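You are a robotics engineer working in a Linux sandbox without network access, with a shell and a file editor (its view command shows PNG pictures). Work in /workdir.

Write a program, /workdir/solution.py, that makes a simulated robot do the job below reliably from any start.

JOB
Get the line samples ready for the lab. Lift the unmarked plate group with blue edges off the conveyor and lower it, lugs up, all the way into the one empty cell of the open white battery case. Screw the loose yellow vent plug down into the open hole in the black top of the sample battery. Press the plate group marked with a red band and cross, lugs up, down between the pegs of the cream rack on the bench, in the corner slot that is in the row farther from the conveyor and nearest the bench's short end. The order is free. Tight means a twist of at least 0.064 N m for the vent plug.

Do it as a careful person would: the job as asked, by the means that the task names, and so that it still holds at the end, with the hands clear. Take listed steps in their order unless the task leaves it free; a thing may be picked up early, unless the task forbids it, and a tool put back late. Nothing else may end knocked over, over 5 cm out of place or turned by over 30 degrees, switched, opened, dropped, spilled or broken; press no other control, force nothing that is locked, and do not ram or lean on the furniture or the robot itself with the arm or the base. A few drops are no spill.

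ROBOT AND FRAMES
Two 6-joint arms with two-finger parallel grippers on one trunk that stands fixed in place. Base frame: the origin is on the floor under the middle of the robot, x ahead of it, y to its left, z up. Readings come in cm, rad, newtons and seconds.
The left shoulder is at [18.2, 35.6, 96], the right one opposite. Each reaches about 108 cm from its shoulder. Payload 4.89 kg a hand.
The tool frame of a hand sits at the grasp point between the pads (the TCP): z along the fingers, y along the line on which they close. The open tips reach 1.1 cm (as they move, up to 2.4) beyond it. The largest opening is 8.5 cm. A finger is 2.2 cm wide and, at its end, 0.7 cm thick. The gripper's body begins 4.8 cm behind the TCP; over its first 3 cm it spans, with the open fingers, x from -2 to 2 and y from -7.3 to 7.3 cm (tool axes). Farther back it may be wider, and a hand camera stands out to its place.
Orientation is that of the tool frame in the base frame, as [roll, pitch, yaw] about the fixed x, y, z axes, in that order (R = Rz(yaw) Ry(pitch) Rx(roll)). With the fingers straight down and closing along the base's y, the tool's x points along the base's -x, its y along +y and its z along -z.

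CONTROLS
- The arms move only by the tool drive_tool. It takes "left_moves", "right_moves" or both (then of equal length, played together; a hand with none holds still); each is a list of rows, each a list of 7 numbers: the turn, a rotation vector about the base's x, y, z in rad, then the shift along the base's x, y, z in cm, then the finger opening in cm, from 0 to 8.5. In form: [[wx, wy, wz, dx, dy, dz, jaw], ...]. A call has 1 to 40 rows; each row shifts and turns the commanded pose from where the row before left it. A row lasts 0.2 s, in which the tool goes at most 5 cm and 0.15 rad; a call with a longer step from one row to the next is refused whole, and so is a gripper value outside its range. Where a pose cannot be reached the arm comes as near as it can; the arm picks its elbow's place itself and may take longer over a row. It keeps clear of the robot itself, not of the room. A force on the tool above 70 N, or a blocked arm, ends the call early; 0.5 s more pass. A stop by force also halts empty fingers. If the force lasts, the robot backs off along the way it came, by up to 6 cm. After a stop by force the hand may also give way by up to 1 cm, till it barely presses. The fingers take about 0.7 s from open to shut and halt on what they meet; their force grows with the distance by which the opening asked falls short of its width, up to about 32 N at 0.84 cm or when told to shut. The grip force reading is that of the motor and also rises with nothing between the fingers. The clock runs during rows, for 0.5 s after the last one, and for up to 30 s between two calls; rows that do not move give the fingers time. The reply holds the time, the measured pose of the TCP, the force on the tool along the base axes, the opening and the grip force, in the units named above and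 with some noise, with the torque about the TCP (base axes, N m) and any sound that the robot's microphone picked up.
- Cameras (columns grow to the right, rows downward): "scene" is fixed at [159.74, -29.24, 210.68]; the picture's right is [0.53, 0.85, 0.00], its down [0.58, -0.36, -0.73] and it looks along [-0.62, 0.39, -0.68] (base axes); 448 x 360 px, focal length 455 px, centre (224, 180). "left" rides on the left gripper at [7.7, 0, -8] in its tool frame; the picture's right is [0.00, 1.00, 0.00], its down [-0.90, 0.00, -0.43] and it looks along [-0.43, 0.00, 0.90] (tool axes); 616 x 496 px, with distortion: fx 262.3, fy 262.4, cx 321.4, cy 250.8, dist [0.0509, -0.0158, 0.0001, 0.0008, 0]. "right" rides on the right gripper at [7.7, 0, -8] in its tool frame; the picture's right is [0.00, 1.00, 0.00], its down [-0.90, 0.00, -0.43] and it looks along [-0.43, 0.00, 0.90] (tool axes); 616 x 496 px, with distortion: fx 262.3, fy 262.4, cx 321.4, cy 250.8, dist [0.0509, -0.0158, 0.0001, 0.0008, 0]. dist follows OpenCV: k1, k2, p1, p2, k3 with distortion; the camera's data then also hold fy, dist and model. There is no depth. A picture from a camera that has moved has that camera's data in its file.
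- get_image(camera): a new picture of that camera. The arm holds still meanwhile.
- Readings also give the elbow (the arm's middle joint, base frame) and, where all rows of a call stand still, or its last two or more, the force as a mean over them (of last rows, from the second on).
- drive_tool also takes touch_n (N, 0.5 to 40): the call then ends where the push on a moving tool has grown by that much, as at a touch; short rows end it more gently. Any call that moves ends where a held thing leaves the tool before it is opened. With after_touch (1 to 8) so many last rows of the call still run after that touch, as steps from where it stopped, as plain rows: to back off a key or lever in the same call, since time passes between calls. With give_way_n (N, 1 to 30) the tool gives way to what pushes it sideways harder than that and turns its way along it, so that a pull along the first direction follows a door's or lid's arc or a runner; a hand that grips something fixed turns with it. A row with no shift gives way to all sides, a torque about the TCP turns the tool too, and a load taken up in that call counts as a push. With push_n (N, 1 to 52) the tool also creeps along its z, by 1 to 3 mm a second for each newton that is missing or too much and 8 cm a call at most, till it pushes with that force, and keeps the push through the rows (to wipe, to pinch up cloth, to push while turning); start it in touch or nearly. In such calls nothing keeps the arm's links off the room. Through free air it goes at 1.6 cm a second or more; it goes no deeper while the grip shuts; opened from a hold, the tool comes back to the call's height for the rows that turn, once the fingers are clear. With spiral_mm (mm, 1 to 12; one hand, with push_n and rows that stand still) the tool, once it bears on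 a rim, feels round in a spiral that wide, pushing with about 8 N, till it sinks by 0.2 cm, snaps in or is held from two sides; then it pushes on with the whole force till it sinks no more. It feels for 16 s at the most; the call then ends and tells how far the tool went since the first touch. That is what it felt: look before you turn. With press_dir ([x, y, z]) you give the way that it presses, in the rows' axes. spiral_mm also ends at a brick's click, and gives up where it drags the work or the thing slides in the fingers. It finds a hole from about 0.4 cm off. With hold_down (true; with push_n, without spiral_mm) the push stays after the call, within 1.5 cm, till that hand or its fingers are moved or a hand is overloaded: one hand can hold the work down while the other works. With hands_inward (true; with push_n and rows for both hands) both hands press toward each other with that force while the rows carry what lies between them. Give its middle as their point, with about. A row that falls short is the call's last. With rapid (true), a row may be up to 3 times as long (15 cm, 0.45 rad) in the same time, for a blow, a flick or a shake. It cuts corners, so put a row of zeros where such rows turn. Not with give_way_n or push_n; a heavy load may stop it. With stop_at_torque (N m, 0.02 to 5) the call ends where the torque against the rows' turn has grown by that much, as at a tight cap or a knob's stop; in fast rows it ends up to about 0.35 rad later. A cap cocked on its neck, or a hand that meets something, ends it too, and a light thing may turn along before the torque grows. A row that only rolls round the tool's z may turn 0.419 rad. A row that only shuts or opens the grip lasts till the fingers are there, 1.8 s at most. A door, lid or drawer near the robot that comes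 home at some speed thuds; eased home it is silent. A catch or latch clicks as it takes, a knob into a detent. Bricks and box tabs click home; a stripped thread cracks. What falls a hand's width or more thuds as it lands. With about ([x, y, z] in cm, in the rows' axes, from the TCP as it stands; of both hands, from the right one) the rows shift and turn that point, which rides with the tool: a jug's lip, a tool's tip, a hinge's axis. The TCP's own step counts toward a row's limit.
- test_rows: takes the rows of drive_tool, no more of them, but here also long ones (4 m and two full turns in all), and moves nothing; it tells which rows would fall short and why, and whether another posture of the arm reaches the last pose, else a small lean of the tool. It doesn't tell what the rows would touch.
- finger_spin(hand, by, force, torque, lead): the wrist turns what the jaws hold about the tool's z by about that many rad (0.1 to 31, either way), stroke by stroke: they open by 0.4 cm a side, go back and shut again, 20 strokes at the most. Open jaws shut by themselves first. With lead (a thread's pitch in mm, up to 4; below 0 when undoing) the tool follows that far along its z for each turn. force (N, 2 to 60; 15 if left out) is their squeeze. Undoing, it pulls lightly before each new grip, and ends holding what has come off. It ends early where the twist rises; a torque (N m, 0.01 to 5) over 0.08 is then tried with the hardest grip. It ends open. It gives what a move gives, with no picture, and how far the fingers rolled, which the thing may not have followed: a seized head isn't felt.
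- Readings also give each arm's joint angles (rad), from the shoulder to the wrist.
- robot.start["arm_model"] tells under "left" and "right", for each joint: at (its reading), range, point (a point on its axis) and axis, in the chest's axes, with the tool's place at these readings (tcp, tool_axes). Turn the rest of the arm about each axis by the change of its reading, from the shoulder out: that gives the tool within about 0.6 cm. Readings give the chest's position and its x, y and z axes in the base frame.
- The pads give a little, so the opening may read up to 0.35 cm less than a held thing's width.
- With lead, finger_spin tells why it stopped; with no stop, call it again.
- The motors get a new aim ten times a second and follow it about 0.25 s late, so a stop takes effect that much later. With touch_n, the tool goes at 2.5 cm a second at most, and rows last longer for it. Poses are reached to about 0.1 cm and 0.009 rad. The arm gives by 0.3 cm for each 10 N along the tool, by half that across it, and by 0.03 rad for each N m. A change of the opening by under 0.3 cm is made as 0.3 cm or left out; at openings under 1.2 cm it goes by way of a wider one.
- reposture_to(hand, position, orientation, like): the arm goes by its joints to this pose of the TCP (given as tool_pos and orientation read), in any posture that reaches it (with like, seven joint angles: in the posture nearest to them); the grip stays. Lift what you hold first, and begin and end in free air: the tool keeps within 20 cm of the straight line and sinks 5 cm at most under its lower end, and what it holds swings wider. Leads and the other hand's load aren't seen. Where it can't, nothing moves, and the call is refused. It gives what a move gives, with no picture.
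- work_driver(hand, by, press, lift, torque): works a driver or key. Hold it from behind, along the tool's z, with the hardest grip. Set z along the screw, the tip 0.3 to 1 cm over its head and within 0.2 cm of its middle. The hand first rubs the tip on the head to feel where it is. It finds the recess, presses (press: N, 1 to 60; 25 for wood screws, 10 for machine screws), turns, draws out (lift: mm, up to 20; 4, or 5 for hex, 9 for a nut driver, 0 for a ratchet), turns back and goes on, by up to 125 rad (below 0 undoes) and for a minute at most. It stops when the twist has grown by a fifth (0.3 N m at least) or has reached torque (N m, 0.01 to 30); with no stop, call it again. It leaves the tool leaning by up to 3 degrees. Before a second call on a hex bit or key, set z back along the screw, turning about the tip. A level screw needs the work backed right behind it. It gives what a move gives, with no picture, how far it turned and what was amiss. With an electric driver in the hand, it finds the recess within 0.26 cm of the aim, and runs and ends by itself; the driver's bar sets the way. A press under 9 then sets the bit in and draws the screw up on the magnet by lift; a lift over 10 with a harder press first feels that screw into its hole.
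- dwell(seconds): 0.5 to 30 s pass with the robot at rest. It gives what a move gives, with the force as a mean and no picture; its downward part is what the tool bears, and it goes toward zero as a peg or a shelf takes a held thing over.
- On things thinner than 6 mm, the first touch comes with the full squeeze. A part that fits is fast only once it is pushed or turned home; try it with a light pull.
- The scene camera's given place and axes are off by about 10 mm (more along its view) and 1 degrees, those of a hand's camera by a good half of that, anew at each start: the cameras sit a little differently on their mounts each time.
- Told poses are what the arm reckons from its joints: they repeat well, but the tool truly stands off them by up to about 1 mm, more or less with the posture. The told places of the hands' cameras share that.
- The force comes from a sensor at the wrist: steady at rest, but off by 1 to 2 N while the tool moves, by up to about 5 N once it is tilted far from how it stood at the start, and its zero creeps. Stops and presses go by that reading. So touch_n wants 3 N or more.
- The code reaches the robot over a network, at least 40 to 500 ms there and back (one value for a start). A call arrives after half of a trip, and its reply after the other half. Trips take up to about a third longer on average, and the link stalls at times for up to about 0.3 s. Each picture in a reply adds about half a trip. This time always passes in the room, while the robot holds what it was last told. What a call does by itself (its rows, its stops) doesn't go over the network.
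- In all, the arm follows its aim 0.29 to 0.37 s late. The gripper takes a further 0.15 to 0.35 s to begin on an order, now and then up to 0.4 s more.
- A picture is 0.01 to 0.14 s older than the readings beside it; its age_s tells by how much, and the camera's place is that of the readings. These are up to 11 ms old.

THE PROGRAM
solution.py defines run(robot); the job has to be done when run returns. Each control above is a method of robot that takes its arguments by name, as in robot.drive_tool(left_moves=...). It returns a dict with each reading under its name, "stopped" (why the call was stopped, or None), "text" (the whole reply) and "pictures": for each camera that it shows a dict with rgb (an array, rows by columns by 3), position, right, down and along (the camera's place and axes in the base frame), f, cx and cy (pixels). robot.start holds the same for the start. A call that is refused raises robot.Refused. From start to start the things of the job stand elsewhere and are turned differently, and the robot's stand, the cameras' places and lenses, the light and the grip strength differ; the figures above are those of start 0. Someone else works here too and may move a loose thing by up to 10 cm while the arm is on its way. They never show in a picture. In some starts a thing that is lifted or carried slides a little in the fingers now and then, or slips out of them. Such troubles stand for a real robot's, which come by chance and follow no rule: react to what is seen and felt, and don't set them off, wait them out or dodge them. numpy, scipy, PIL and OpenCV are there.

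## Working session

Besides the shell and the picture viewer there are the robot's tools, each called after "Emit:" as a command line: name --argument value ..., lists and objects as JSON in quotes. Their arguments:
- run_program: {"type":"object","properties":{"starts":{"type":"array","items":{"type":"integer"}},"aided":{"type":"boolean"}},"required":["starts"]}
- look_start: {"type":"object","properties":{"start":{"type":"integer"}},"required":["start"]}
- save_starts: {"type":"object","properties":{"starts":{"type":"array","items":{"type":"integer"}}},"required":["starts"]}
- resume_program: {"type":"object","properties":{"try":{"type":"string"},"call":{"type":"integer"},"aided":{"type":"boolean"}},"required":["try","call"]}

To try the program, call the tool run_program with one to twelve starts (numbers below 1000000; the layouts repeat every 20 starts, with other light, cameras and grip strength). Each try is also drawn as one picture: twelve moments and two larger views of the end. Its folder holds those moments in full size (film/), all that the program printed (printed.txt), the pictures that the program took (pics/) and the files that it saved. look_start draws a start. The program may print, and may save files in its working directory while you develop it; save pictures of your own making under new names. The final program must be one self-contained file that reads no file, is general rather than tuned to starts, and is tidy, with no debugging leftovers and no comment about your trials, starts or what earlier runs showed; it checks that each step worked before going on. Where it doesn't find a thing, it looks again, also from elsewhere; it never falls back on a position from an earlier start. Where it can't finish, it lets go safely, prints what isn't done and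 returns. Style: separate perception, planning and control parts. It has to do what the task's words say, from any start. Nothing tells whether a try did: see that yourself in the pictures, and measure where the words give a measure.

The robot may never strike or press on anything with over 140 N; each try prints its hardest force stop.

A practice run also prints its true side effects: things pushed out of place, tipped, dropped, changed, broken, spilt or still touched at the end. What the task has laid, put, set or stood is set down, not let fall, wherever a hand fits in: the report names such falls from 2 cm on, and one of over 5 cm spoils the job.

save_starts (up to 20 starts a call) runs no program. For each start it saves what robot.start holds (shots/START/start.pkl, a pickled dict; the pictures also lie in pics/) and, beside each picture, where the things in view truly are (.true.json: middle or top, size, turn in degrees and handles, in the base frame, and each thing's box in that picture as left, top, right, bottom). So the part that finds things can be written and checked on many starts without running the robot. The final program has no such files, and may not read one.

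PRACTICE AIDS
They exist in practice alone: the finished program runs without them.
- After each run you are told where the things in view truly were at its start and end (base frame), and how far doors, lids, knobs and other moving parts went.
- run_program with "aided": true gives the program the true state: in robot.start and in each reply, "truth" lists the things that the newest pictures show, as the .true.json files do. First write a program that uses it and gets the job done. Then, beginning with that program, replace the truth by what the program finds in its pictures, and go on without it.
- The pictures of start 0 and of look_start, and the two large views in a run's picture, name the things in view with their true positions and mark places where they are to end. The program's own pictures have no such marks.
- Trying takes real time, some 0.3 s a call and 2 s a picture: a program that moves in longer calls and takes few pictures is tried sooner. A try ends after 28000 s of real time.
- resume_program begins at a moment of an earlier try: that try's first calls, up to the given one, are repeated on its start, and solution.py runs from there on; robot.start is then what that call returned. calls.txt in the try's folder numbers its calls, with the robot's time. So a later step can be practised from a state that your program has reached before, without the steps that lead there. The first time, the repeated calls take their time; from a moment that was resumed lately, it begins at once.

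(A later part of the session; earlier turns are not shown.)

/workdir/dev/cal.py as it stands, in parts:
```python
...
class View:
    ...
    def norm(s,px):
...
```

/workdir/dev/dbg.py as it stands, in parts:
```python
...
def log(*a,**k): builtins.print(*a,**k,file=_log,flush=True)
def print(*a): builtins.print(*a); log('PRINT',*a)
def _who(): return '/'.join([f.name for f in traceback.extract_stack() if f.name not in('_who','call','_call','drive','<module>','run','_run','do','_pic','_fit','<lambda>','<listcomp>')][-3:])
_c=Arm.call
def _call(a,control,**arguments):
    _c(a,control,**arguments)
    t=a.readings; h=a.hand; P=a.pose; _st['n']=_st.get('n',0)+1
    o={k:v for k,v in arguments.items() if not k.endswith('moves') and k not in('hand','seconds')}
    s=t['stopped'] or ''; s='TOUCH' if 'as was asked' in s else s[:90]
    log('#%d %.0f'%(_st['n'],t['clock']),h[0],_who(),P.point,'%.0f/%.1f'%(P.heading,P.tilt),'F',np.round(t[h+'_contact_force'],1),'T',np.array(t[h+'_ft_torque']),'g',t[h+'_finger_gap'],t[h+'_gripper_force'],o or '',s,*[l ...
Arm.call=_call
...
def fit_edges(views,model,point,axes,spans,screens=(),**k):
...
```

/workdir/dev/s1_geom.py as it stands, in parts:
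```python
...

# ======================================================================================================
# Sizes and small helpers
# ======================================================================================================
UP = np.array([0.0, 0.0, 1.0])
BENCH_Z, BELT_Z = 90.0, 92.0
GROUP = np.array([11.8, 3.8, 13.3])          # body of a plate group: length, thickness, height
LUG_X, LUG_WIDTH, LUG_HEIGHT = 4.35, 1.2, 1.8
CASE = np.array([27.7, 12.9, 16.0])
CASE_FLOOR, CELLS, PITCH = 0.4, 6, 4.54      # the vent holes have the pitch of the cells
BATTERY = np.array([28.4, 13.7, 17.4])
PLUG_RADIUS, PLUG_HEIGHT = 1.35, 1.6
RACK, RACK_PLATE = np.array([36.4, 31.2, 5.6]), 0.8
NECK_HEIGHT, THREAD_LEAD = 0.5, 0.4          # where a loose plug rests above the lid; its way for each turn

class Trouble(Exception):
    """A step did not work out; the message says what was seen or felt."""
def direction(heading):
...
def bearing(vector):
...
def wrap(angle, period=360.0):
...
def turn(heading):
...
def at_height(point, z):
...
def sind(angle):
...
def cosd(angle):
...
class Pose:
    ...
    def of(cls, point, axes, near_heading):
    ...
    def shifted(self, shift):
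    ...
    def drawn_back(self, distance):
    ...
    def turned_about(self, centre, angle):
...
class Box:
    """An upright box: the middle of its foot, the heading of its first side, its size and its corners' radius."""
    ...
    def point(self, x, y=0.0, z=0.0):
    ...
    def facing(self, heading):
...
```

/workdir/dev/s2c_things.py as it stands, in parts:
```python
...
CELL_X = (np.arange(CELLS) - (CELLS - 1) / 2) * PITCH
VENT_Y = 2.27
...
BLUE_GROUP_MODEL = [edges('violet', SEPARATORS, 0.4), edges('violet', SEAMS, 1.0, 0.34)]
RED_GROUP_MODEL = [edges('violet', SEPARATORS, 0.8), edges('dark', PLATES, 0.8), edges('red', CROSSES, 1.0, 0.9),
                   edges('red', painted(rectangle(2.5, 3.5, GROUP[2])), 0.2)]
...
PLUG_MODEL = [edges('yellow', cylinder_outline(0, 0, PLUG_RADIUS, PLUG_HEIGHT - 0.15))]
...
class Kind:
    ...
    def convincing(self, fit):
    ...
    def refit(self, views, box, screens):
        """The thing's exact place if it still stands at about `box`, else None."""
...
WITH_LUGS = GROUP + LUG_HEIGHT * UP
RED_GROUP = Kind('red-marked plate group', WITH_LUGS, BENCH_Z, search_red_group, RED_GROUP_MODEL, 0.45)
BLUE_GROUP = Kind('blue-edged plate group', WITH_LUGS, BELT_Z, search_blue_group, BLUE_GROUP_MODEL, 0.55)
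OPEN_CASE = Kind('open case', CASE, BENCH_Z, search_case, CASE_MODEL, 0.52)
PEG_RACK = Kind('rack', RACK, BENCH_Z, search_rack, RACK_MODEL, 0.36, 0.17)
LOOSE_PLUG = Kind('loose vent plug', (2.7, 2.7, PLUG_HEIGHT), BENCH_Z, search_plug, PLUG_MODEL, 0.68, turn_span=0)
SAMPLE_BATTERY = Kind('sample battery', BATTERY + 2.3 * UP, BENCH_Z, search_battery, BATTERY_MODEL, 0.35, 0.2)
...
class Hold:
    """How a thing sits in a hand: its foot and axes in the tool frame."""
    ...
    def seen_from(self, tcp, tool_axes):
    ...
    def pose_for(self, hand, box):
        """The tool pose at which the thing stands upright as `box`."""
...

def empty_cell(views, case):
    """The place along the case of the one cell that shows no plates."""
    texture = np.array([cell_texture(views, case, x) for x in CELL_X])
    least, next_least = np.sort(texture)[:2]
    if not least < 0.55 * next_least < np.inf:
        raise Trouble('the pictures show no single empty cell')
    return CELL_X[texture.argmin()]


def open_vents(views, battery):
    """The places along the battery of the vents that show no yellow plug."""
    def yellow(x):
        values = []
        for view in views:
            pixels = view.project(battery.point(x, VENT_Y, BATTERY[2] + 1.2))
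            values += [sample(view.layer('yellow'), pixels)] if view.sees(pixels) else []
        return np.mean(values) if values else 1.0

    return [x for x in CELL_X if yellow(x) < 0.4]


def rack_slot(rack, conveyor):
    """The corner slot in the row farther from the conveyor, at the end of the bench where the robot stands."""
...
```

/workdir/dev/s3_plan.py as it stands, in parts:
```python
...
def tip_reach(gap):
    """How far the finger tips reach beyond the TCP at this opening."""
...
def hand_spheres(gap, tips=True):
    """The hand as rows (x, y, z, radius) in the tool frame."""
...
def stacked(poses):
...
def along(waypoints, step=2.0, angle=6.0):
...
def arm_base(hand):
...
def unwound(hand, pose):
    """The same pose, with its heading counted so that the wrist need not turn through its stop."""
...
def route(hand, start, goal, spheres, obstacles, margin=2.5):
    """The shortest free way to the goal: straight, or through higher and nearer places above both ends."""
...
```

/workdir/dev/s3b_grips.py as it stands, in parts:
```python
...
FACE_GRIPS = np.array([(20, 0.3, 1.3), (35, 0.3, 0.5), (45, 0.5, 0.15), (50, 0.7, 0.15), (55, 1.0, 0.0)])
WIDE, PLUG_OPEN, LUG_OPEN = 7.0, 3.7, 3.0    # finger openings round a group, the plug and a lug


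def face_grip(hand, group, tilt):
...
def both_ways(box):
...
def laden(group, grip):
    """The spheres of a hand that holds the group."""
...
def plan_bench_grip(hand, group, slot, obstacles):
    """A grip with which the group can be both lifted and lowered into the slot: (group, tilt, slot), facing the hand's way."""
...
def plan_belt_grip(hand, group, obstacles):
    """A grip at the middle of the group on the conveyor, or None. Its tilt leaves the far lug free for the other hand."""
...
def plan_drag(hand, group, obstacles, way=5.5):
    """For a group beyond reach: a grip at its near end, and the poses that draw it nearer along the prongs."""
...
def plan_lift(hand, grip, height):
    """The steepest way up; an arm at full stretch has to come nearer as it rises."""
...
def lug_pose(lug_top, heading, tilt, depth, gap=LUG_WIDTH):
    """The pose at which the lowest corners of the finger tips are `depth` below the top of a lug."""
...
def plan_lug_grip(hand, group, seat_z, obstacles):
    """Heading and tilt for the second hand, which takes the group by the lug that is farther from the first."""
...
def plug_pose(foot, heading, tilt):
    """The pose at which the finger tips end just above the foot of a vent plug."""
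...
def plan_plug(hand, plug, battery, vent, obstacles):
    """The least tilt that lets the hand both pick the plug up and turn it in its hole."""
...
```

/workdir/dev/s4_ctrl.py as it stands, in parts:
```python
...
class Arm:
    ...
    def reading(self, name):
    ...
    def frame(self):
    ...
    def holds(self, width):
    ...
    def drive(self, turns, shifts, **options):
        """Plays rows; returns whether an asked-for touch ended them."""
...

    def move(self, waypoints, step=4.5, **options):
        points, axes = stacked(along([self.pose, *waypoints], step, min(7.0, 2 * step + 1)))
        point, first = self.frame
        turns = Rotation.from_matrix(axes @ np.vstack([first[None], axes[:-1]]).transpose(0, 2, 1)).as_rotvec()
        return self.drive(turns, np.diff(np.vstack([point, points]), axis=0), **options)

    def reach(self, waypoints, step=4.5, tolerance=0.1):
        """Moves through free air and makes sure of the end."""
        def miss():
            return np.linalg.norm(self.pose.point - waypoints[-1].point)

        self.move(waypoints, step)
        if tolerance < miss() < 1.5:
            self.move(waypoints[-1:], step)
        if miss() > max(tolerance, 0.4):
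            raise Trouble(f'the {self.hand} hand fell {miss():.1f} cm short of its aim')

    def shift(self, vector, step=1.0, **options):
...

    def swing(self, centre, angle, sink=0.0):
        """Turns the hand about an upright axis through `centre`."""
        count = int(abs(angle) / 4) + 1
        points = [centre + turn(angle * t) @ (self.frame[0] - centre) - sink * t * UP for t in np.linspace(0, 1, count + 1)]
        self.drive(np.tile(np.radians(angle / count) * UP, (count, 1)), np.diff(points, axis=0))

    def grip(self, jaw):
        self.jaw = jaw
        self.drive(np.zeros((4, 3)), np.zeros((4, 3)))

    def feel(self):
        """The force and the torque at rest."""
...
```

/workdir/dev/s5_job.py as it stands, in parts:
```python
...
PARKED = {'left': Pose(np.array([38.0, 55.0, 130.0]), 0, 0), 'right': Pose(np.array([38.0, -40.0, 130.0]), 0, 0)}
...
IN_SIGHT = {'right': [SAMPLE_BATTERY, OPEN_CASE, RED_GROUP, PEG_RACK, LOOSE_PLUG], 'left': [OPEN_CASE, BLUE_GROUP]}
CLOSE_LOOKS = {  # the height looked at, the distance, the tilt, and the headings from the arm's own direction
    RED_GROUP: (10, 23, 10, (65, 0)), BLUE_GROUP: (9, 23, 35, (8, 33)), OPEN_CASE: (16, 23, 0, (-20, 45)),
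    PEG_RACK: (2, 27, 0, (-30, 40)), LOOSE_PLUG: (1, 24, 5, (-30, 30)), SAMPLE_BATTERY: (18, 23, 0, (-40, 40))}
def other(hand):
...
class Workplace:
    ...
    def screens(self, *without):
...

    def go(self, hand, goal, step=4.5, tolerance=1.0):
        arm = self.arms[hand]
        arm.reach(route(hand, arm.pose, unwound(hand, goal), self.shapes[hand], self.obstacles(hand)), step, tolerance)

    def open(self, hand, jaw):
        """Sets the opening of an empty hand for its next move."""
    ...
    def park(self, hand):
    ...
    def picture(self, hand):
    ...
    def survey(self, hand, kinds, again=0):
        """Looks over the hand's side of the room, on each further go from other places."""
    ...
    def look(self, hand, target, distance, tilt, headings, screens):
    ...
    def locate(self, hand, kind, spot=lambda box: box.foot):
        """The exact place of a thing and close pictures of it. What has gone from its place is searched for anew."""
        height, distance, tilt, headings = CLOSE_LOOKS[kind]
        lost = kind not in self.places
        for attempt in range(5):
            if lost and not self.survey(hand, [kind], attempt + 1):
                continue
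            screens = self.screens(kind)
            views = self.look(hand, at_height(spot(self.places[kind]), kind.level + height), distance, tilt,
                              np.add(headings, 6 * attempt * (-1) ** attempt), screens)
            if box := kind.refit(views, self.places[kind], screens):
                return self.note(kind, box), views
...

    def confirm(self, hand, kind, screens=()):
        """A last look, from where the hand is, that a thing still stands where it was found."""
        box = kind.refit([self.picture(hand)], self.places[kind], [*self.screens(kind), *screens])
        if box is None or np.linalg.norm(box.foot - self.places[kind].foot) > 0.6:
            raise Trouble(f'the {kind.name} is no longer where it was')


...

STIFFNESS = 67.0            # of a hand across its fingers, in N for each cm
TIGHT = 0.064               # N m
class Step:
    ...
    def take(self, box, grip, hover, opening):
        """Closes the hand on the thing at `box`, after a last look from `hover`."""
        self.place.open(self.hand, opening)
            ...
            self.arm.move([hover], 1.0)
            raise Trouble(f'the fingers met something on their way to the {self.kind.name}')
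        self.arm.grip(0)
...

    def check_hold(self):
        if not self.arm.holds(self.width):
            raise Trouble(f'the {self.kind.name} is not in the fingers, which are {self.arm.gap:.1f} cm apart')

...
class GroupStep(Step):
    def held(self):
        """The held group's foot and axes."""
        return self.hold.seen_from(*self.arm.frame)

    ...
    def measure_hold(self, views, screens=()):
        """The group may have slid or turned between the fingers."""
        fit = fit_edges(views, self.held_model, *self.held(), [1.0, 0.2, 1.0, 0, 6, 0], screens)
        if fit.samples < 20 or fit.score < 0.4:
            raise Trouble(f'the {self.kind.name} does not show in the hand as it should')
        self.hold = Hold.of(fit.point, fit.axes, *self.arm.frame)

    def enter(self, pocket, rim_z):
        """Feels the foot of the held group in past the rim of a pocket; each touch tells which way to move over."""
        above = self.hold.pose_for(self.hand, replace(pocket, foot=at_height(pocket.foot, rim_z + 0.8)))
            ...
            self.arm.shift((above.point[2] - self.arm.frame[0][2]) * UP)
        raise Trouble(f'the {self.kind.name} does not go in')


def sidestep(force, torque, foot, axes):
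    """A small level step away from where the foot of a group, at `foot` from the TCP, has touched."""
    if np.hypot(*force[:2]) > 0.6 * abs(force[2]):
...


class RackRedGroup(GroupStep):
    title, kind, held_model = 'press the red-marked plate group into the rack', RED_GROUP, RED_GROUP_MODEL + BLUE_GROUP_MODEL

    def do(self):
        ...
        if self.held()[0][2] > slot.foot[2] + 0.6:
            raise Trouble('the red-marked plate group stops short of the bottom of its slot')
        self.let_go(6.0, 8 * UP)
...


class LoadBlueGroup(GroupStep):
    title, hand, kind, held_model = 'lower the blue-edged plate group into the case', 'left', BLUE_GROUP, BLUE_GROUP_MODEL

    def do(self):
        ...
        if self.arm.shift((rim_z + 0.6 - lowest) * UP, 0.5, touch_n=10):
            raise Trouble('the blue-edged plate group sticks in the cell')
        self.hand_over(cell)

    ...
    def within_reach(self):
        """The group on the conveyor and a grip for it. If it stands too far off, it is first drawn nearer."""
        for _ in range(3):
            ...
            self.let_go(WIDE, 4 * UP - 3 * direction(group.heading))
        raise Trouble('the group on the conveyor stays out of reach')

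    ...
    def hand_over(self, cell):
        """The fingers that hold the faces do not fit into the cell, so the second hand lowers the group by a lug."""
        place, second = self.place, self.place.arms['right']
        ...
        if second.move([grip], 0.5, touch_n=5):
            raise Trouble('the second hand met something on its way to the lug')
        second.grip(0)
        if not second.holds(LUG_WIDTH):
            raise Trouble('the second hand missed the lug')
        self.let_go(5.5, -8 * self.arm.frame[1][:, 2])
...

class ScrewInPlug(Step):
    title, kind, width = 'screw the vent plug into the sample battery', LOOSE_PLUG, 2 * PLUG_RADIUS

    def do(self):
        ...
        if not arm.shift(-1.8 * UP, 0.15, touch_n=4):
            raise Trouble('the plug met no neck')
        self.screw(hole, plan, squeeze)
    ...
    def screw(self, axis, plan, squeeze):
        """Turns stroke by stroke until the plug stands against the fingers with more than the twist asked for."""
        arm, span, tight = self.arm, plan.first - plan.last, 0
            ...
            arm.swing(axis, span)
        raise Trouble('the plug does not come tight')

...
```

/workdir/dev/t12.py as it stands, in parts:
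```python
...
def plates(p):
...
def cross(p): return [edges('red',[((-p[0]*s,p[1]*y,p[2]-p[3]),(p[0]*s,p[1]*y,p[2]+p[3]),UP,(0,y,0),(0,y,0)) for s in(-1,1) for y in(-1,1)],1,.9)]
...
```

```bash
cd /workdir; python - <<'E'
f='dev/s4_ctrl.py'
s=open(f).read()
i=s.index("    def move(self"); j=s.index("    def reach(self")
s=s[:i]+'''    def follow(self, points, axes, **options):
        turns = Rotation.from_matrix(axes[1:] @ axes[:-1].transpose(0, 2, 1)).as_rotvec()
        return self.drive(turns, np.diff(points, axis=0), **options)

    def move(self, waypoints, step=4.5, **options):
        points, axes = stacked([self.pose, *along([self.pose, *waypoints], step, min(7.0, 2 * step + 1))])
        axes[0] = self.frame[1]
        return self.follow(points, axes, **options)

'''+s[j:]
i=s.index("    def swing(self"); j=s.index("    def grip(self")
s=s[:i]+s[j:]
open(f,'w').write(s)

f='dev/s5_job.py'
s=open(f).read()
i=s.index("STIFFNESS = 67.0")
head=s[:i]
head=head.replace('''    def confirm(self, hand, kind, screens=()):
        """A last look, from where the hand is, that a thing still stands where it was found."""
        box = kind.refit([self.picture(hand)], self.places[kind], [*self.screens(kind), *screens])
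        if box is None or np.linalg.norm(box.foot - self.places[kind].foot) > 0.6:
            raise Trouble(f'the {kind.name} is no longer where it was')
''','''    def confirm(self, kind, views, screens=()):
        """Makes sure by a last look that a thing still stands where it was found."""
        box = kind.refit(views, self.places[kind], [*self.screens(kind), *screens])
        if box is None or np.linalg.norm(box.foot - self.places[kind].foot) > 0.7:
            raise Trouble(f'the {kind.name} does not show where it stood')
        return box
''')
open('dev/s5a_place.py','w').write(head[:head.index("# ======================================================================================================\n# The job")])
import os; os.remove(f)
E
cat > dev/s5b_job.py <<'E'
# ======================================================================================================
# The job
# ======================================================================================================

TRIES = 5
TIGHT = 0.064               # N m


class Step:
    """One of the three parts of the job: look whether it is done, work on it, and look again."""
    title, hand, kind, width, opening = '', 'right', None, GROUP[1], WIDE

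    def __init__(self, place):
        self.place, self.arm = place, place.arms[self.hand]
        self.hold = None            # how the thing sits in the hand
        self.way_up = []            # the poses by which it was lifted
        self.way_back = None        # a free pose that the hand can go straight back to from a tight place

    def complete(self):
        for attempt in range(TRIES + 1):
            try:
                if self.is_done():
                    return True
                if attempt < TRIES:
                    self.work()
            except Trouble as trouble:
                print(f'Trying to {self.title}: {trouble}.')
                self.recover()
        return False

    def recover(self):
        """Gets the hand clear, and sets what it still holds back down where it was taken."""
        try:
            if not self.holding():
                self.let_go()
            else:
                self.back_off()
                self.put_back()
        except Trouble as trouble:
            print(f'Getting clear: {trouble}.')

    def holding(self):
        return self.hold is not None and self.arm.holds(self.width)

    def check_hold(self):
        if not self.holding():
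            raise Trouble(f'the {self.kind.name} is not in the fingers, which are {self.arm.gap:.1f} cm apart')

    def take(self, box, grip, hover):
        """Closes the hand on the thing at `box`, after a last look from `hover`."""
        self.place.open(self.hand, self.opening)
        self.place.go(self.hand, hover, tolerance=0.2)
        self.place.confirm(self.kind, [self.place.picture(self.hand)])
        self.way_back = hover
        if self.arm.move([grip], 1.0, touch_n=6):
            raise Trouble(f'the fingers met something on their way to the {self.kind.name}')
        self.arm.grip(0)
        self.hold, self.way_up = Hold.of(box.foot, turn(box.heading), grip.point, grip.axes), [grip]
        self.check_hold()

    def lift(self, path, shape):
        self.way_up, self.way_back = self.way_up + path, path[-1]
        self.place.shapes[self.hand] = shape
        self.arm.move(path, 1.0)
        self.check_hold()
        self.way_back = None

    def carry(self, goal):
        self.place.go(self.hand, goal, 2.5, 0.25, without=[self.kind])
        self.check_hold()

    def put_back(self):
        self.carry(self.way_up[-1])
        self.way_back = self.way_up[-1]
        self.arm.move([*self.way_up[-2::-1], self.way_up[0].shifted(-0.5 * UP)], 0.5, touch_n=10)
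        self.let_go()

    def let_go(self, opening=None):
        self.place.open(self.hand, opening or self.opening)
        self.arm.grip(self.arm.jaw)
        self.hold = None
        self.back_off()

    def back_off(self):
        goal, self.way_back = self.way_back, None
        if goal:
            self.arm.move([goal], 1.2)

    def feel_top(self, hand, point, heading, tilt, force):
        """Presses on a point with the shut fingers; returns how much higher than that it was met."""
        arm, pose = self.place.arms[hand], lug_pose(point, heading, tilt, 0.0, 0.0)
        self.place.open(hand, 0.0)
        self.place.go(hand, pose.shifted(4 * UP), tolerance=0.2)
        arm.shift(-4.8 * UP, 0.3, touch_n=force)
        excess = arm.pose.point[2] - pose.point[2]
        arm.shift((5 - excess) * UP)
        return excess


class GroupStep(Step):
    held_model = None

    def held(self):
        """The held group's foot and axes."""
        return self.hold.seen_from(*self.arm.frame)

    def held_box(self):
        foot, axes = self.held()
        return Box(foot, bearing(axes[:, 0]), WITH_LUGS)

    def over(self, pocket, z):
        return self.hold.pose_for(self.hand, replace(pocket, foot=at_height(pocket.foot, z)))

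    def measure_hold(self, views, screens=()):
        """The group may have slid or turned between the fingers."""
        fit = fit_edges(views, self.held_model, *self.held(), [1.2, 0.2, 1.2, 0, 7, 0], screens)
        if fit.samples < 20 or fit.score < 0.4:
            raise Trouble(f'the {self.kind.name} does not show in the hand as it should')
        self.hold = Hold.of(fit.point, fit.axes, *self.arm.frame)

    def enter(self, pocket, rim_z):
        """Feels the foot of the held group in past the rim of a pocket; each touch tells which way to move over."""
        above = self.over(pocket, rim_z + 0.8)
        self.way_back = above.shifted(3 * UP)
        for _ in range(8):
            self.arm.reach([above], 1.0, 0.1)
            free = self.arm.feel()
            if not self.arm.shift(-3.0 * UP, 0.3, touch_n=4):
                return
            force, torque = self.arm.feel() - free
            foot, axes = self.held()
            above = above.shifted(sidestep(force, torque, foot - self.arm.frame[0], axes))
            self.check_hold()
            self.arm.shift((above.point[2] - self.arm.frame[0][2]) * UP)
        raise Trouble(f'the {self.kind.name} does not go in')


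def sidestep(force, torque, foot, axes):
    """A small level step away from where the foot of a group, at `foot` from the TCP, has touched."""
    if np.hypot(*force[:2]) > 0.6 * abs(force[2]):
        return 0.2 * direction(bearing(force))
    contact = np.array([foot[2] * force[0] - 100 * torque[1], foot[2] * force[1] + 100 * torque[0], 0]) / max(force[2], 1.0)
    side = ((contact - at_height(foot, 0)) @ axes)[:2] / (GROUP[:2] / 2)
    return -0.22 * axes[:, :2] @ np.where(np.abs(side) >= 0.6 * np.abs(side).max(), np.sign(side), 0)


class RackRedGroup(GroupStep):
    title, kind, held_model = 'press the red-marked plate group into the rack', RED_GROUP, RED_GROUP_MODEL + BLUE_GROUP_MODEL
    slot = None

    def is_done(self):
        place = self.place
        if place.conveyor is None:
            place.locate('left', BLUE_GROUP)
        rack, views = place.locate('right', PEG_RACK, lambda box: rack_slot(box, place.conveyor).foot)
        self.slot = rack_slot(rack, place.conveyor)
        fit = fit_edges(views, RED_GROUP_MODEL, self.slot.foot, turn(self.slot.heading), [0.8, 0.8, 1.5, 0, 0, 0])
        return RED_GROUP.convincing(fit) and np.linalg.norm(fit.point - self.slot.foot) < 0.6

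    def work(self):
        place, rim_z = self.place, BENCH_Z + RACK[2]
        group, _ = place.locate('right', RED_GROUP)
        group, tilt, slot = plan_bench_grip('right', group, self.slot, place.obstacles('right', RED_GROUP))
        grip = face_grip('right', group, tilt)
        self.take(group, grip, grip.shifted(8 * UP))
        self.lift([grip.shifted(10 * UP)], laden(group, grip))
        self.carry(self.over(slot, rim_z + 3))
        view = place.picture('right')
        self.measure_hold([view])
        place.confirm(PEG_RACK, [view], [self.held_box()])
        self.enter(slot, rim_z)
        self.arm.shift((slot.foot[2] - self.held()[0][2] - 1.2) * UP, 0.5, touch_n=20)
        if self.held()[0][2] > slot.foot[2] + 0.6:
            raise Trouble('the red-marked plate group stops short of the bottom of its slot')
        place.places[RED_GROUP] = slot
        self.let_go(6.0)


class LoadBlueGroup(GroupStep):
    title, hand, kind, held_model = 'lower the blue-edged plate group into the case', 'left', BLUE_GROUP, BLUE_GROUP_MODEL
    cell_x = None

    def cell(self, case):
        foot = case.point(self.cell_x, 0, CASE_FLOOR)
        return min(both_ways(Box(foot, case.heading + 90, WITH_LUGS)),
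                   key=lambda way: abs(wrap(way.heading - bearing(foot - arm_base('left')))))

    def is_done(self):
        place = self.place
        case, views = place.locate('right', OPEN_CASE)
        empty = empty_cells(views, case)
        if len(empty) == 1:
            self.cell_x = empty[0]
            return False
        if empty or self.cell_x is None:
            raise Trouble(f'the case shows {len(empty)} empty cells')
        place.places.pop(BLUE_GROUP, None)
        cell = self.cell(case)
        heading, tilt = plan_lug_grip('right', cell, cell.foot[2], place.obstacles('right', OPEN_CASE))
        excess = self.feel_top('right', cell.point(LUG_X, 0, WITH_LUGS[2]), heading, tilt, 8)
        if abs(excess) > 0.5:
            raise Trouble(f'the lug of the group in the case stands {excess:.1f} cm too high')
        return True

    def work(self):
        place, rim_z = self.place, BENCH_Z + CASE[2]
        group, grip = self.within_reach()
        self.take(group, grip, grip.drawn_back(5).shifted(2 * UP))
        self.lift(plan_lift('left', grip, rim_z + 3 - group.foot[2]), laden(group, grip))
        self.carry(self.over(self.cell(place.places[OPEN_CASE]), rim_z + 3))
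        cell = self.line_up()
        self.enter(cell, rim_z)
        pose = self.arm.pose
        lowest = pose.point[2] - tip_reach(GROUP[1]) * cosd(pose.tilt) - 1.1 * sind(pose.tilt)
        if self.arm.shift((rim_z + 0.6 - lowest) * UP, 0.5, touch_n=10):
            raise Trouble('the blue-edged plate group sticks in the cell')
        self.hand_over(cell)

    def within_reach(self):
        """The group on the conveyor and a grip for it. If it stands too far off, it is first drawn nearer."""
        for _ in range(3):
            group, _ = self.place.locate('left', BLUE_GROUP)
            obstacles = self.place.obstacles('left', BLUE_GROUP)
            if grip := plan_belt_grip('left', group, obstacles):
                return group, grip
            path = plan_drag('left', group, obstacles)
            self.take(group, path[0], path[0].drawn_back(2).shifted(4 * UP))
            self.arm.move(path[1:], 0.7, touch_n=30)
            self.place.places[BLUE_GROUP] = replace(group, foot=group.foot + at_height(self.arm.pose.point - path[0].point, 0))
            self.way_back = self.arm.pose.shifted(4 * UP - 3 * direction(group.heading))
            self.let_go()
        raise Trouble('the group on the conveyor stays out of reach')

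    def line_up(self):
        """The second hand looks at the hanging group and the case together; returns the cell as it sees it."""
        place = self.place
        place.open('right', 8.5)
        views = place.look('right', at_height(self.held()[0], BENCH_Z + CASE[2] + 4), 26, 25, (-10, 25), [])
        self.measure_hold(views + [place.picture('left')])
        return self.cell(place.confirm(OPEN_CASE, views, [self.held_box()]))

    def hand_over(self, cell):
        """The fingers that hold the faces do not fit into the cell, so the second hand lowers the group by a lug."""
        place, second = self.place, self.place.arms['right']
        shape, place.shapes['left'] = place.shapes['left'], hand_spheres(GROUP[1])
        place.places[BLUE_GROUP] = group = self.held_box()
        heading, tilt = plan_lug_grip('right', group, cell.foot[2], place.obstacles('right', OPEN_CASE, BLUE_GROUP))
        grip = lug_pose(group.point(LUG_X, 0, WITH_LUGS[2]), heading, tilt, LUG_DEPTH)
        place.open('right', LUG_OPEN)
        place.go('right', grip.shifted(3 * UP).drawn_back(3), tolerance=0.2)
        self.measure_hold([place.picture('left'), place.picture('right')], [place.places[OPEN_CASE]])
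        foot, axes = self.held()
        grip = lug_pose(foot + axes @ [LUG_X, 0, WITH_LUGS[2]], heading, tilt, LUG_DEPTH)
        second.reach([grip.shifted(2 * UP)], 1.5)
        if second.move([grip], 0.5, touch_n=5):
            raise Trouble('the second hand met something on its way to the lug')
        second.grip(0)
        if not second.holds(LUG_WIDTH):
            raise Trouble('the second hand missed the lug')
        self.way_back = self.arm.pose.drawn_back(8)
        self.let_go(5.5)
        del place.places[BLUE_GROUP]
        second.feel()
        second.shift(-0.25 * direction(cell.heading) - 1.0 * UP, 0.4)
        second.shift((cell.foot[2] - foot[2] + 0.3) * UP, 0.4, touch_n=14)
        second.feel()
        second.grip(LUG_WIDTH + 0.5)
        second.shift(5 * UP)


class ScrewInPlug(Step):
    title, kind, width, opening = 'screw the vent plug into the sample battery', LOOSE_PLUG, 2 * PLUG_RADIUS, PLUG_OPEN + 1
    vent, vents, tight = None, (), False

    def is_done(self):
        battery, views = self.place.locate('right', SAMPLE_BATTERY)
        self.vents = open_vents(views, battery)
        if len(self.vents) == 1:
            self.vent, self.tight = self.vents[0], False
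        elif self.vents or self.vent is None:
            raise Trouble(f'the battery shows {len(self.vents)} open holes')
        seat = battery.point(self.vent, VENT_Y, BATTERY[2])
        fit = fit_edges(views, PLUG_MODEL, seat, turn(0), [0.5, 0.5, 1.0, 0, 0, 0])
        return self.tight

    def work(self):
        place, arm = self.place, self.arm
        battery = place.places[SAMPLE_BATTERY]
        plug, _ = place.locate('right', LOOSE_PLUG)
        plan = plan_plug('right', plug, battery, self.vent, place.obstacles('right', LOOSE_PLUG, SAMPLE_BATTERY))
        grip = unwound('right', plug_pose(plug.foot, plan.pick_heading, plan.tilt))
        self.take(plug.facing(grip.heading), grip, grip.shifted(6 * UP))
        squeeze = self.width - 0.2 - 0.84 * min(1.0, 24 / float(arm.reading('gripper_force')))
        self.lift([grip.shifted(21 * UP)], hand_spheres(self.width))
        hole = Box(battery.point(self.vent, VENT_Y, BATTERY[2]), plan.first, plug.size)
        seated = self.hold.pose_for('right', hole)
        self.carry(seated.shifted(3.5 * UP))
        view = place.picture('right')
        place.confirm(SAMPLE_BATTERY, [view])
        fit = fit_edges([view], PLUG_MODEL, *self.hold.seen_from(*arm.frame), [0.6, 0.2, 0.6, 0, 0, 0])
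        self.way_back = seated.shifted(4 * UP)
        arm.reach([seated.shifted(1.5 * UP)], 1.0, 0.08)
        if not arm.shift(-1.8 * UP, 0.15, touch_n=4):
            raise Trouble('the plug met no neck')
        del place.places[LOOSE_PLUG]
        self.screw(hole.foot, plan.first - plan.last, squeeze)
        self.way_back = arm.pose.shifted(4 * UP)
        self.let_go(PLUG_OPEN)

    def screw(self, axis, span, squeeze):
        """Turns stroke by stroke until the plug stands against the fingers with more than the twist asked for."""
        arm, firm_strokes = self.arm, 0
        shares = np.linspace(0, 1, int(span / 4) + 2)
        points, axes = stacked([arm.pose.turned_about(axis, -span * share) for share in shares])
        for stroke in range(int(900 / span)):
            arm.grip(squeeze)
            self.check_hold()
            sink = THREAD_LEAD * span / 360 if stroke * span < 300 else 0
            arm.follow(points - np.outer(sink * shares, UP), axes)
            loaded, lever = arm.feel(), arm.frame[0] - axis
            arm.grip(PLUG_OPEN)
            force, torque = loaded - arm.feel()
            twist = torque[2] + np.cross(lever, force)[2] / 100
            firm_strokes = firm_strokes + 1 if twist > 1.4 * TIGHT else 0
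            if firm_strokes == 2:
                self.tight = True
                return
            arm.follow(points[::-1], axes[::-1])
        raise Trouble('the plug does not come tight')


def run(robot):
    place = Workplace(robot)
    for hand in ('right', 'left'):
        place.survey(hand, IN_SIGHT[hand])
    undone = [step.title for step in (RackRedGroup, ScrewInPlug, LoadBlueGroup) if not step(place).complete()]
    for hand in PARKED:
        place.park(hand)
    print(f'Not done: {"; ".join(undone)}.' if undone else 'The job is done.')
E
python - <<'E'
def sub(f,a,b):
    s=open(f).read(); assert a in s,(f,a); open(f,'w').write(s.replace(a,b,1))
f='/workdir/dev/s5a_place.py'
sub(f,'''    def go(self, hand, goal, step=4.5, tolerance=1.0):
        arm = self.arms[hand]
        arm.reach(route(hand, arm.pose, unwound(hand, goal), self.shapes[hand], self.obstacles(hand)), step, tolerance)
''','''    def go(self, hand, goal, step=4.5, tolerance=1.0, without=()):
        arm = self.arms[hand]
        way = route(hand, arm.pose, unwound(hand, goal), self.shapes[hand], self.obstacles(hand, *without))
        arm.reach(way, step, tolerance)
''')
sub(f,'''        lost = kind not in self.places
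''','''        lost = kind not in self.places
        self.park(other(hand))
''')
sub(f,"OPEN_CASE: (16, 23, 0, (-20, 45))","OPEN_CASE: (16, 25, 0, (-10, 50))")
f='/workdir/dev/s2c_things.py'
s=open(f).read(); i=s.index("def empty_cell(");j=s.index("def open_vents")
s=s[:i]+'''def empty_cells(views, case):
    """The places along the case of the cells that show no plates."""
    texture = np.array([cell_texture(views, case, x) for x in CELL_X])
    if not np.isfinite(texture).all():
        raise Trouble('the pictures do not show all cells of the case')
    return list(CELL_X[texture < 0.4 * np.median(texture)])


'''+s[j:]; open(f,'w').write(s)
sub('/workdir/dev/s3b_grips.py',"WIDE, PLUG_OPEN, LUG_OPEN = 7.0, 3.7, 3.0    # finger openings round a group, the plug and a lug\n","WIDE, PLUG_OPEN, LUG_OPEN = 7.0, 3.7, 3.0    # finger openings round a group, the plug and a lug\nLUG_DEPTH = 1.1\n")
sub('/workdir/dev/s1_geom.py',"NECK_HEIGHT, THREAD_LEAD = 0.5, 0.4          # where a loose plug rests above the lid; its way for each turn","THREAD_LEAD = 0.4")
f='/workdir/dev/dbg.py'
sub(f,"('_who','call',","('_who','_run_code','_run_module_as_main','follow','complete','call',")
open(f,'a').write('''_ct=cell_texture
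def cell_texture(*a):
    t=_ct(*a); log('   tex %.3f'%t,end=''); return t
''')
E
dev/b.sh; cat > dev/lg.sh <<'E'
#!/bin/bash
# usage: lg.sh RUN [extra grep -v pattern]
grep -v "survey/\|look/go\|go/reach\|find/fit${2:+\\|$2}" /workdir/runs/$1*/log.txt | sed 's/  */ /g; s/\[ /[/g; s/ \]/]/g' | cut -c1-${W:-190}
E
```

```text
(no output)
```

Emit:
run_program --starts '[1,4,7,12]' --aided true

```text
start 1: the program ran to its end; ended at 331 s after 169 calls; force stops 0; side effects: none; picture: runs/021_start1/film.png
truly, at the start (base frame, cm): plate group middle [107.5, 54.1, 99.5], turned 45.0 degrees; dry sample battery middle [70.9, -23.1, 99.6], turned 89.0 degrees; red-crossed plate group middle [43.6, -1.7, 97.5], turned 45.0 degrees; fourth rack slot top [82.7, -1.4, 90.8], turned 45.0 degrees; vent plug middle [59.5, -25.1, 108.2], turned 89.0 degrees; vent plug middle [64.1, -25.2, 108.2], turned 89.0 degrees; vent plug middle [68.6, -25.3, 108.2], turned 89.0 degrees; vent plug middle [73.2, -25.4, 108.2], turned 89.0 degrees; vent plug middle [77.7, -25.5, 108.2], turned 89.0 degrees; vent plug middle [62.9, -5.0, 90.8], turned 45.0 degrees; white plate group middle [61.7, 6.6, 97.9], turned 135.0 degrees; white plate group middle [64.9, 9.8, 97.9], turned 135.0 degrees
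truly, at the end (base frame, cm): plate group middle [107.5, 54.1, 99.5], turned 45.0 degrees; dry sample battery middle [70.9, -23.1, 99.6], turned 89.0 degrees; red-crossed plate group middle [82.6, -1.5, 98.3], turned 45.0 degrees; fourth rack slot top [82.7, -1.4, 90.8], turned 45.0 degrees; vent plug middle [59.5, -25.1, 108.2], turned 89.0 degrees; vent plug middle [64.1, -25.2, 108.2], turned 89.0 degrees; vent plug middle [68.6, -25.3, 108.2], turned 89.0 degrees; vent plug middle [73.2, -25.4, 108.2], turned 89.0 degrees
truly, parts that move: tamper foot slides from 0 (shut) to 28 (open) mm: -0 at the start, -0 to -0 on the way, -0 at the end; slat belt slides from 0 (shut) to 520 (open) mm: -0 at the start, -0 to -0 on the way, -0 at the end; top bench drawer slides from 0 (shut) to 380 (open) mm: 0 at the start, 0 to 0 on the way, 0 at the end
Trying to press the red-marked plate group into the rack: the right hand finds no place to look from.
Trying to press the red-marked plate group into the rack: the right hand finds no place to look from.
Trying to press the red-marked plate group into the rack: the right hand finds no place to look from.
Trying to press the red-marked plate group into the rack: the right hand finds no place to look from.
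Trying to press the red-marked plate group into the rack: the right hand finds no place to look from.
Trying to screw the vent plug into the sample battery: the fingers met something on their way to the loose vent plug.
Trying to screw the vent plug into the sample battery: the sample battery does not show where it stood.
Trying to lower the blue-edged plate group into the case: the pictures do not show all cells of the case.
Trying to lower the blue-edged plate group into the case: the pictures do not show all cells of the case.
Trying to lower the blue-edged plate group into the case: the pictures do not show all cells of the case.
Trying to lower the blue-edged plate group into the case: the pictures do not show all cells of the case.
Trying to lower the blue-edged plate group into the case: the pictures do not show all cells of the case.
Trying to lower the blue-edged plate group into the case: the pictures do not show all cells of the case.
Not done: press the red-marked plate group into the rack; lower the blue-edged plate group into the case.

start 4: the program ran to its end; ended at 519 s after 230 calls; force stops 0; side effects: none; picture: runs/021_start4/film.png
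truly, at the start (base frame, cm): plate group middle [107.5, 54.2, 99.5], turned 45.0 degrees; dry sample battery middle [81.3, -21.9, 99.6], turned 44.0 degrees; red-crossed plate group middle [42.1, 4.5, 97.5], turned 45.0 degrees; fourth rack slot top [82.7, -1.4, 90.8], turned 45.0 degrees; vent plug middle [71.8, -15.3, 108.2], turned 44.0 degrees; vent plug middle [75.0, -18.6, 108.2], turned 44.0 degrees; vent plug middle [78.2, -21.8, 108.2], turned 44.0 degrees; vent plug middle [62.9, -4.9, 90.8], turned 45.0 degrees; vent plug middle [81.3, -25.1, 108.2], turned 44.0 degrees; vent plug middle [84.5, -28.3, 108.2], turned 44.0 degrees; white plate group middle [60.3, 12.8, 97.9], turned 135.0 degrees
truly, at the end (base frame, cm): plate group middle [107.5, 54.2, 99.5], turned 45.0 degrees; dry sample battery middle [81.3, -21.9, 99.6], turned 44.0 degrees; red-crossed plate group middle [57.5, 4.8, 97.7], turned -30.0 degrees; fourth rack slot top [82.7, -1.4, 90.8], turned 45.0 degrees
truly, parts that move: tamper foot slides from 0 (shut) to 28 (open) mm: -0 at the start, -0 to -0 on the way, -0 at the end; slat belt slides from 0 (shut) to 520 (open) mm: -0 at the start, -0 to -0 on the way, -0 at the end
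Trying to press the red-marked plate group into the rack: the right hand stopped in row 14 (right hand): the held thing left the tool; the commanded pose is now the measured one.
Trying to press the red-marked plate group into the rack: no free way for the right hand.
Trying to press the red-marked plate group into the rack: no free way for the right hand.
Trying to press the red-marked plate group into the rack: no free way for the right hand.
Trying to press the red-marked plate group into the rack: no free way for the right hand.
Trying to lower the blue-edged plate group into the case: the pictures do not show all cells of the case.
Trying to lower the blue-edged plate group into the case: the pictures do not show all cells of the case.
Trying to lower the blue-edged plate group into the case: the pictures do not show all cells of the case.
Trying to lower the blue-edged plate group into the case: the pictures do not show all cells of the case.
Trying to lower the blue-edged plate group into the case: the pictures do not show all cells of the case.
Trying to lower the blue-edged plate group into the case: the pictures do not show all cells of the case.
Not done: press the red-marked plate group into the rack; lower the blue-edged plate group into the case.

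start 7: the program ran to its end; ended at 222 s after 114 calls; force stops 0; side effects: none; picture: runs/021_start7/film.png
truly, at the start (base frame, cm): plate group middle [111.0, 50.6, 99.5], turned 45.0 degrees; dry sample battery middle [89.9, -45.8, 99.6], turned -140.0 degrees; red-crossed plate group middle [51.6, -5.0, 97.5], turned 45.0 degrees; fourth rack slot top [86.3, -5.0, 90.8], turned 45.0 degrees
truly, at the end (base frame, cm): plate group middle [111.0, 50.6, 99.5], turned 45.0 degrees; dry sample battery middle [89.9, -45.8, 99.6], turned -140.0 degrees; red-crossed plate group middle [86.2, -5.0, 98.3], turned 45.0 degrees; fourth rack slot top [86.3, -5.0, 90.8], turned 45.0 degrees
truly, parts that move: tamper foot slides from 0 (shut) to 28 (open) mm: -0 at the start, -0 to -0 on the way, -0 at the end; slat belt slides from 0 (shut) to 520 (open) mm: -0 at the start, -0 to -0 on the way, -0 at the end; top bench drawer slides from 0 (shut) to 380 (open) mm: 0 at the start, 0 to 0 on the way, 0 at the end
Trying to press the red-marked plate group into the rack: the right hand finds no place to look from.
Trying to press the red-marked plate group into the rack: the right hand finds no place to look from.
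Trying to press the red-marked plate group into the rack: the right hand finds no place to look from.
Trying to press the red-marked plate group into the rack: the right hand finds no place to look from.
Trying to press the red-marked plate group into the rack: the right hand finds no place to look from.
Trying to screw the vent plug into the sample battery: the battery shows 3 open holes.
Trying to screw the vent plug into the sample battery: the battery shows 3 open holes.
Trying to screw the vent plug into the sample battery: the battery shows 3 open holes.
Trying to screw the vent plug into the sample battery: the battery shows 3 open holes.
Trying to screw the vent plug into the sample battery: the battery shows 4 open holes.
Trying to screw the vent plug into the sample battery: the battery shows 3 open holes.
Trying to lower the blue-edged plate group into the case: the pictures do not show all cells of the case.
Trying to lower the blue-edged plate group into the case: the pictures do not show all cells of the case.
Trying to lower the blue-edged plate group into the case: the pictures do not show all cells of the case.
Trying to lower the blue-edged plate group into the case: the pictures do not show all cells of the case.
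Trying to lower the blue-edged plate group into the case: the pictures do not show all cells of the case.
Trying to lower the blue-edged plate group into the case: the pictures do not show all cells of the case.
Not done: press the red-marked plate group into the rack; screw the vent plug into the sample battery; lower the blue-edged plate group into the case.

start 12: the program ran to its end; ended at 421 s after 210 calls; force stops 0; side effects: none; picture: runs/021_start12/film.png
truly, at the start (base frame, cm): plate group middle [111.0, 50.6, 99.5], turned 45.0 degrees; dry sample battery middle [81.5, -40.0, 99.6], turned 45.0 degrees; red-crossed plate group middle [46.2, -6.1, 97.5], turned 45.0 degrees; fourth rack slot top [86.3, -5.0, 90.8], turned 45.0 degrees; white plate group middle [64.4, 2.2, 97.9], turned 135.0 degrees; white plate group middle [67.6, 5.4, 97.9], turned 135.0 degrees; white plate group middle [70.8, 8.6, 97.9], turned 135.0 degrees; empty battery case middle [72.4, 10.2, 98.0], turned 135.0 degrees
truly, at the end (base frame, cm): plate group middle [74.0, 12.0, 97.9], turned -45.0 degrees; dry sample battery middle [81.4, -40.0, 99.6], turned 45.0 degrees; red-crossed plate group middle [86.1, -4.9, 98.3], turned 45.0 degrees; fourth rack slot top [86.3, -5.0, 90.8], turned 45.0 degrees; vent plug middle [71.8, -33.6, 108.2], turned 45.0 degrees; vent plug middle [75.0, -36.8, 108.2], turned 45.0 degrees
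truly, parts that move: tamper foot slides from 0 (shut) to 28 (open) mm: -0 at the start, -0 to -0 on the way, -0 at the end; slat belt slides from 0 (shut) to 520 (open) mm: -0 at the start, -0 to -0 on the way, -0 at the end; top bench drawer slides from 0 (shut) to 380 (open) mm: 0 at the start, 0 to 0 on the way, 0 at the end
Trying to press the red-marked plate group into the rack: the right hand finds no place to look from.
Trying to press the red-marked plate group into the rack: the right hand finds no place to look from.
Trying to press the red-marked plate group into the rack: the right hand finds no place to look from.
Trying to press the red-marked plate group into the rack: the right hand finds no place to look from.
Trying to press the red-marked plate group into the rack: the right hand finds no place to look from.
Trying to screw the vent plug into the sample battery: the fingers met something on their way to the loose vent plug.
Trying to screw the vent plug into the sample battery: the fingers met something on their way to the loose vent plug.
Trying to screw the vent plug into the sample battery: the fingers met something on their way to the loose vent plug.
Trying to screw the vent plug into the sample battery: the fingers met something on their way to the loose vent plug.
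Trying to lower the blue-edged plate group into the case: the blue-edged plate group does not show in the hand as it should.
Getting clear: the left hand stopped in row 12 (left hand): the held thing left the tool; the commanded pose is now the measured one.
Trying to lower the blue-edged plate group into the case: the pictures do not show all cells of the case.
Not done: press the red-marked plate group into the rack.
```

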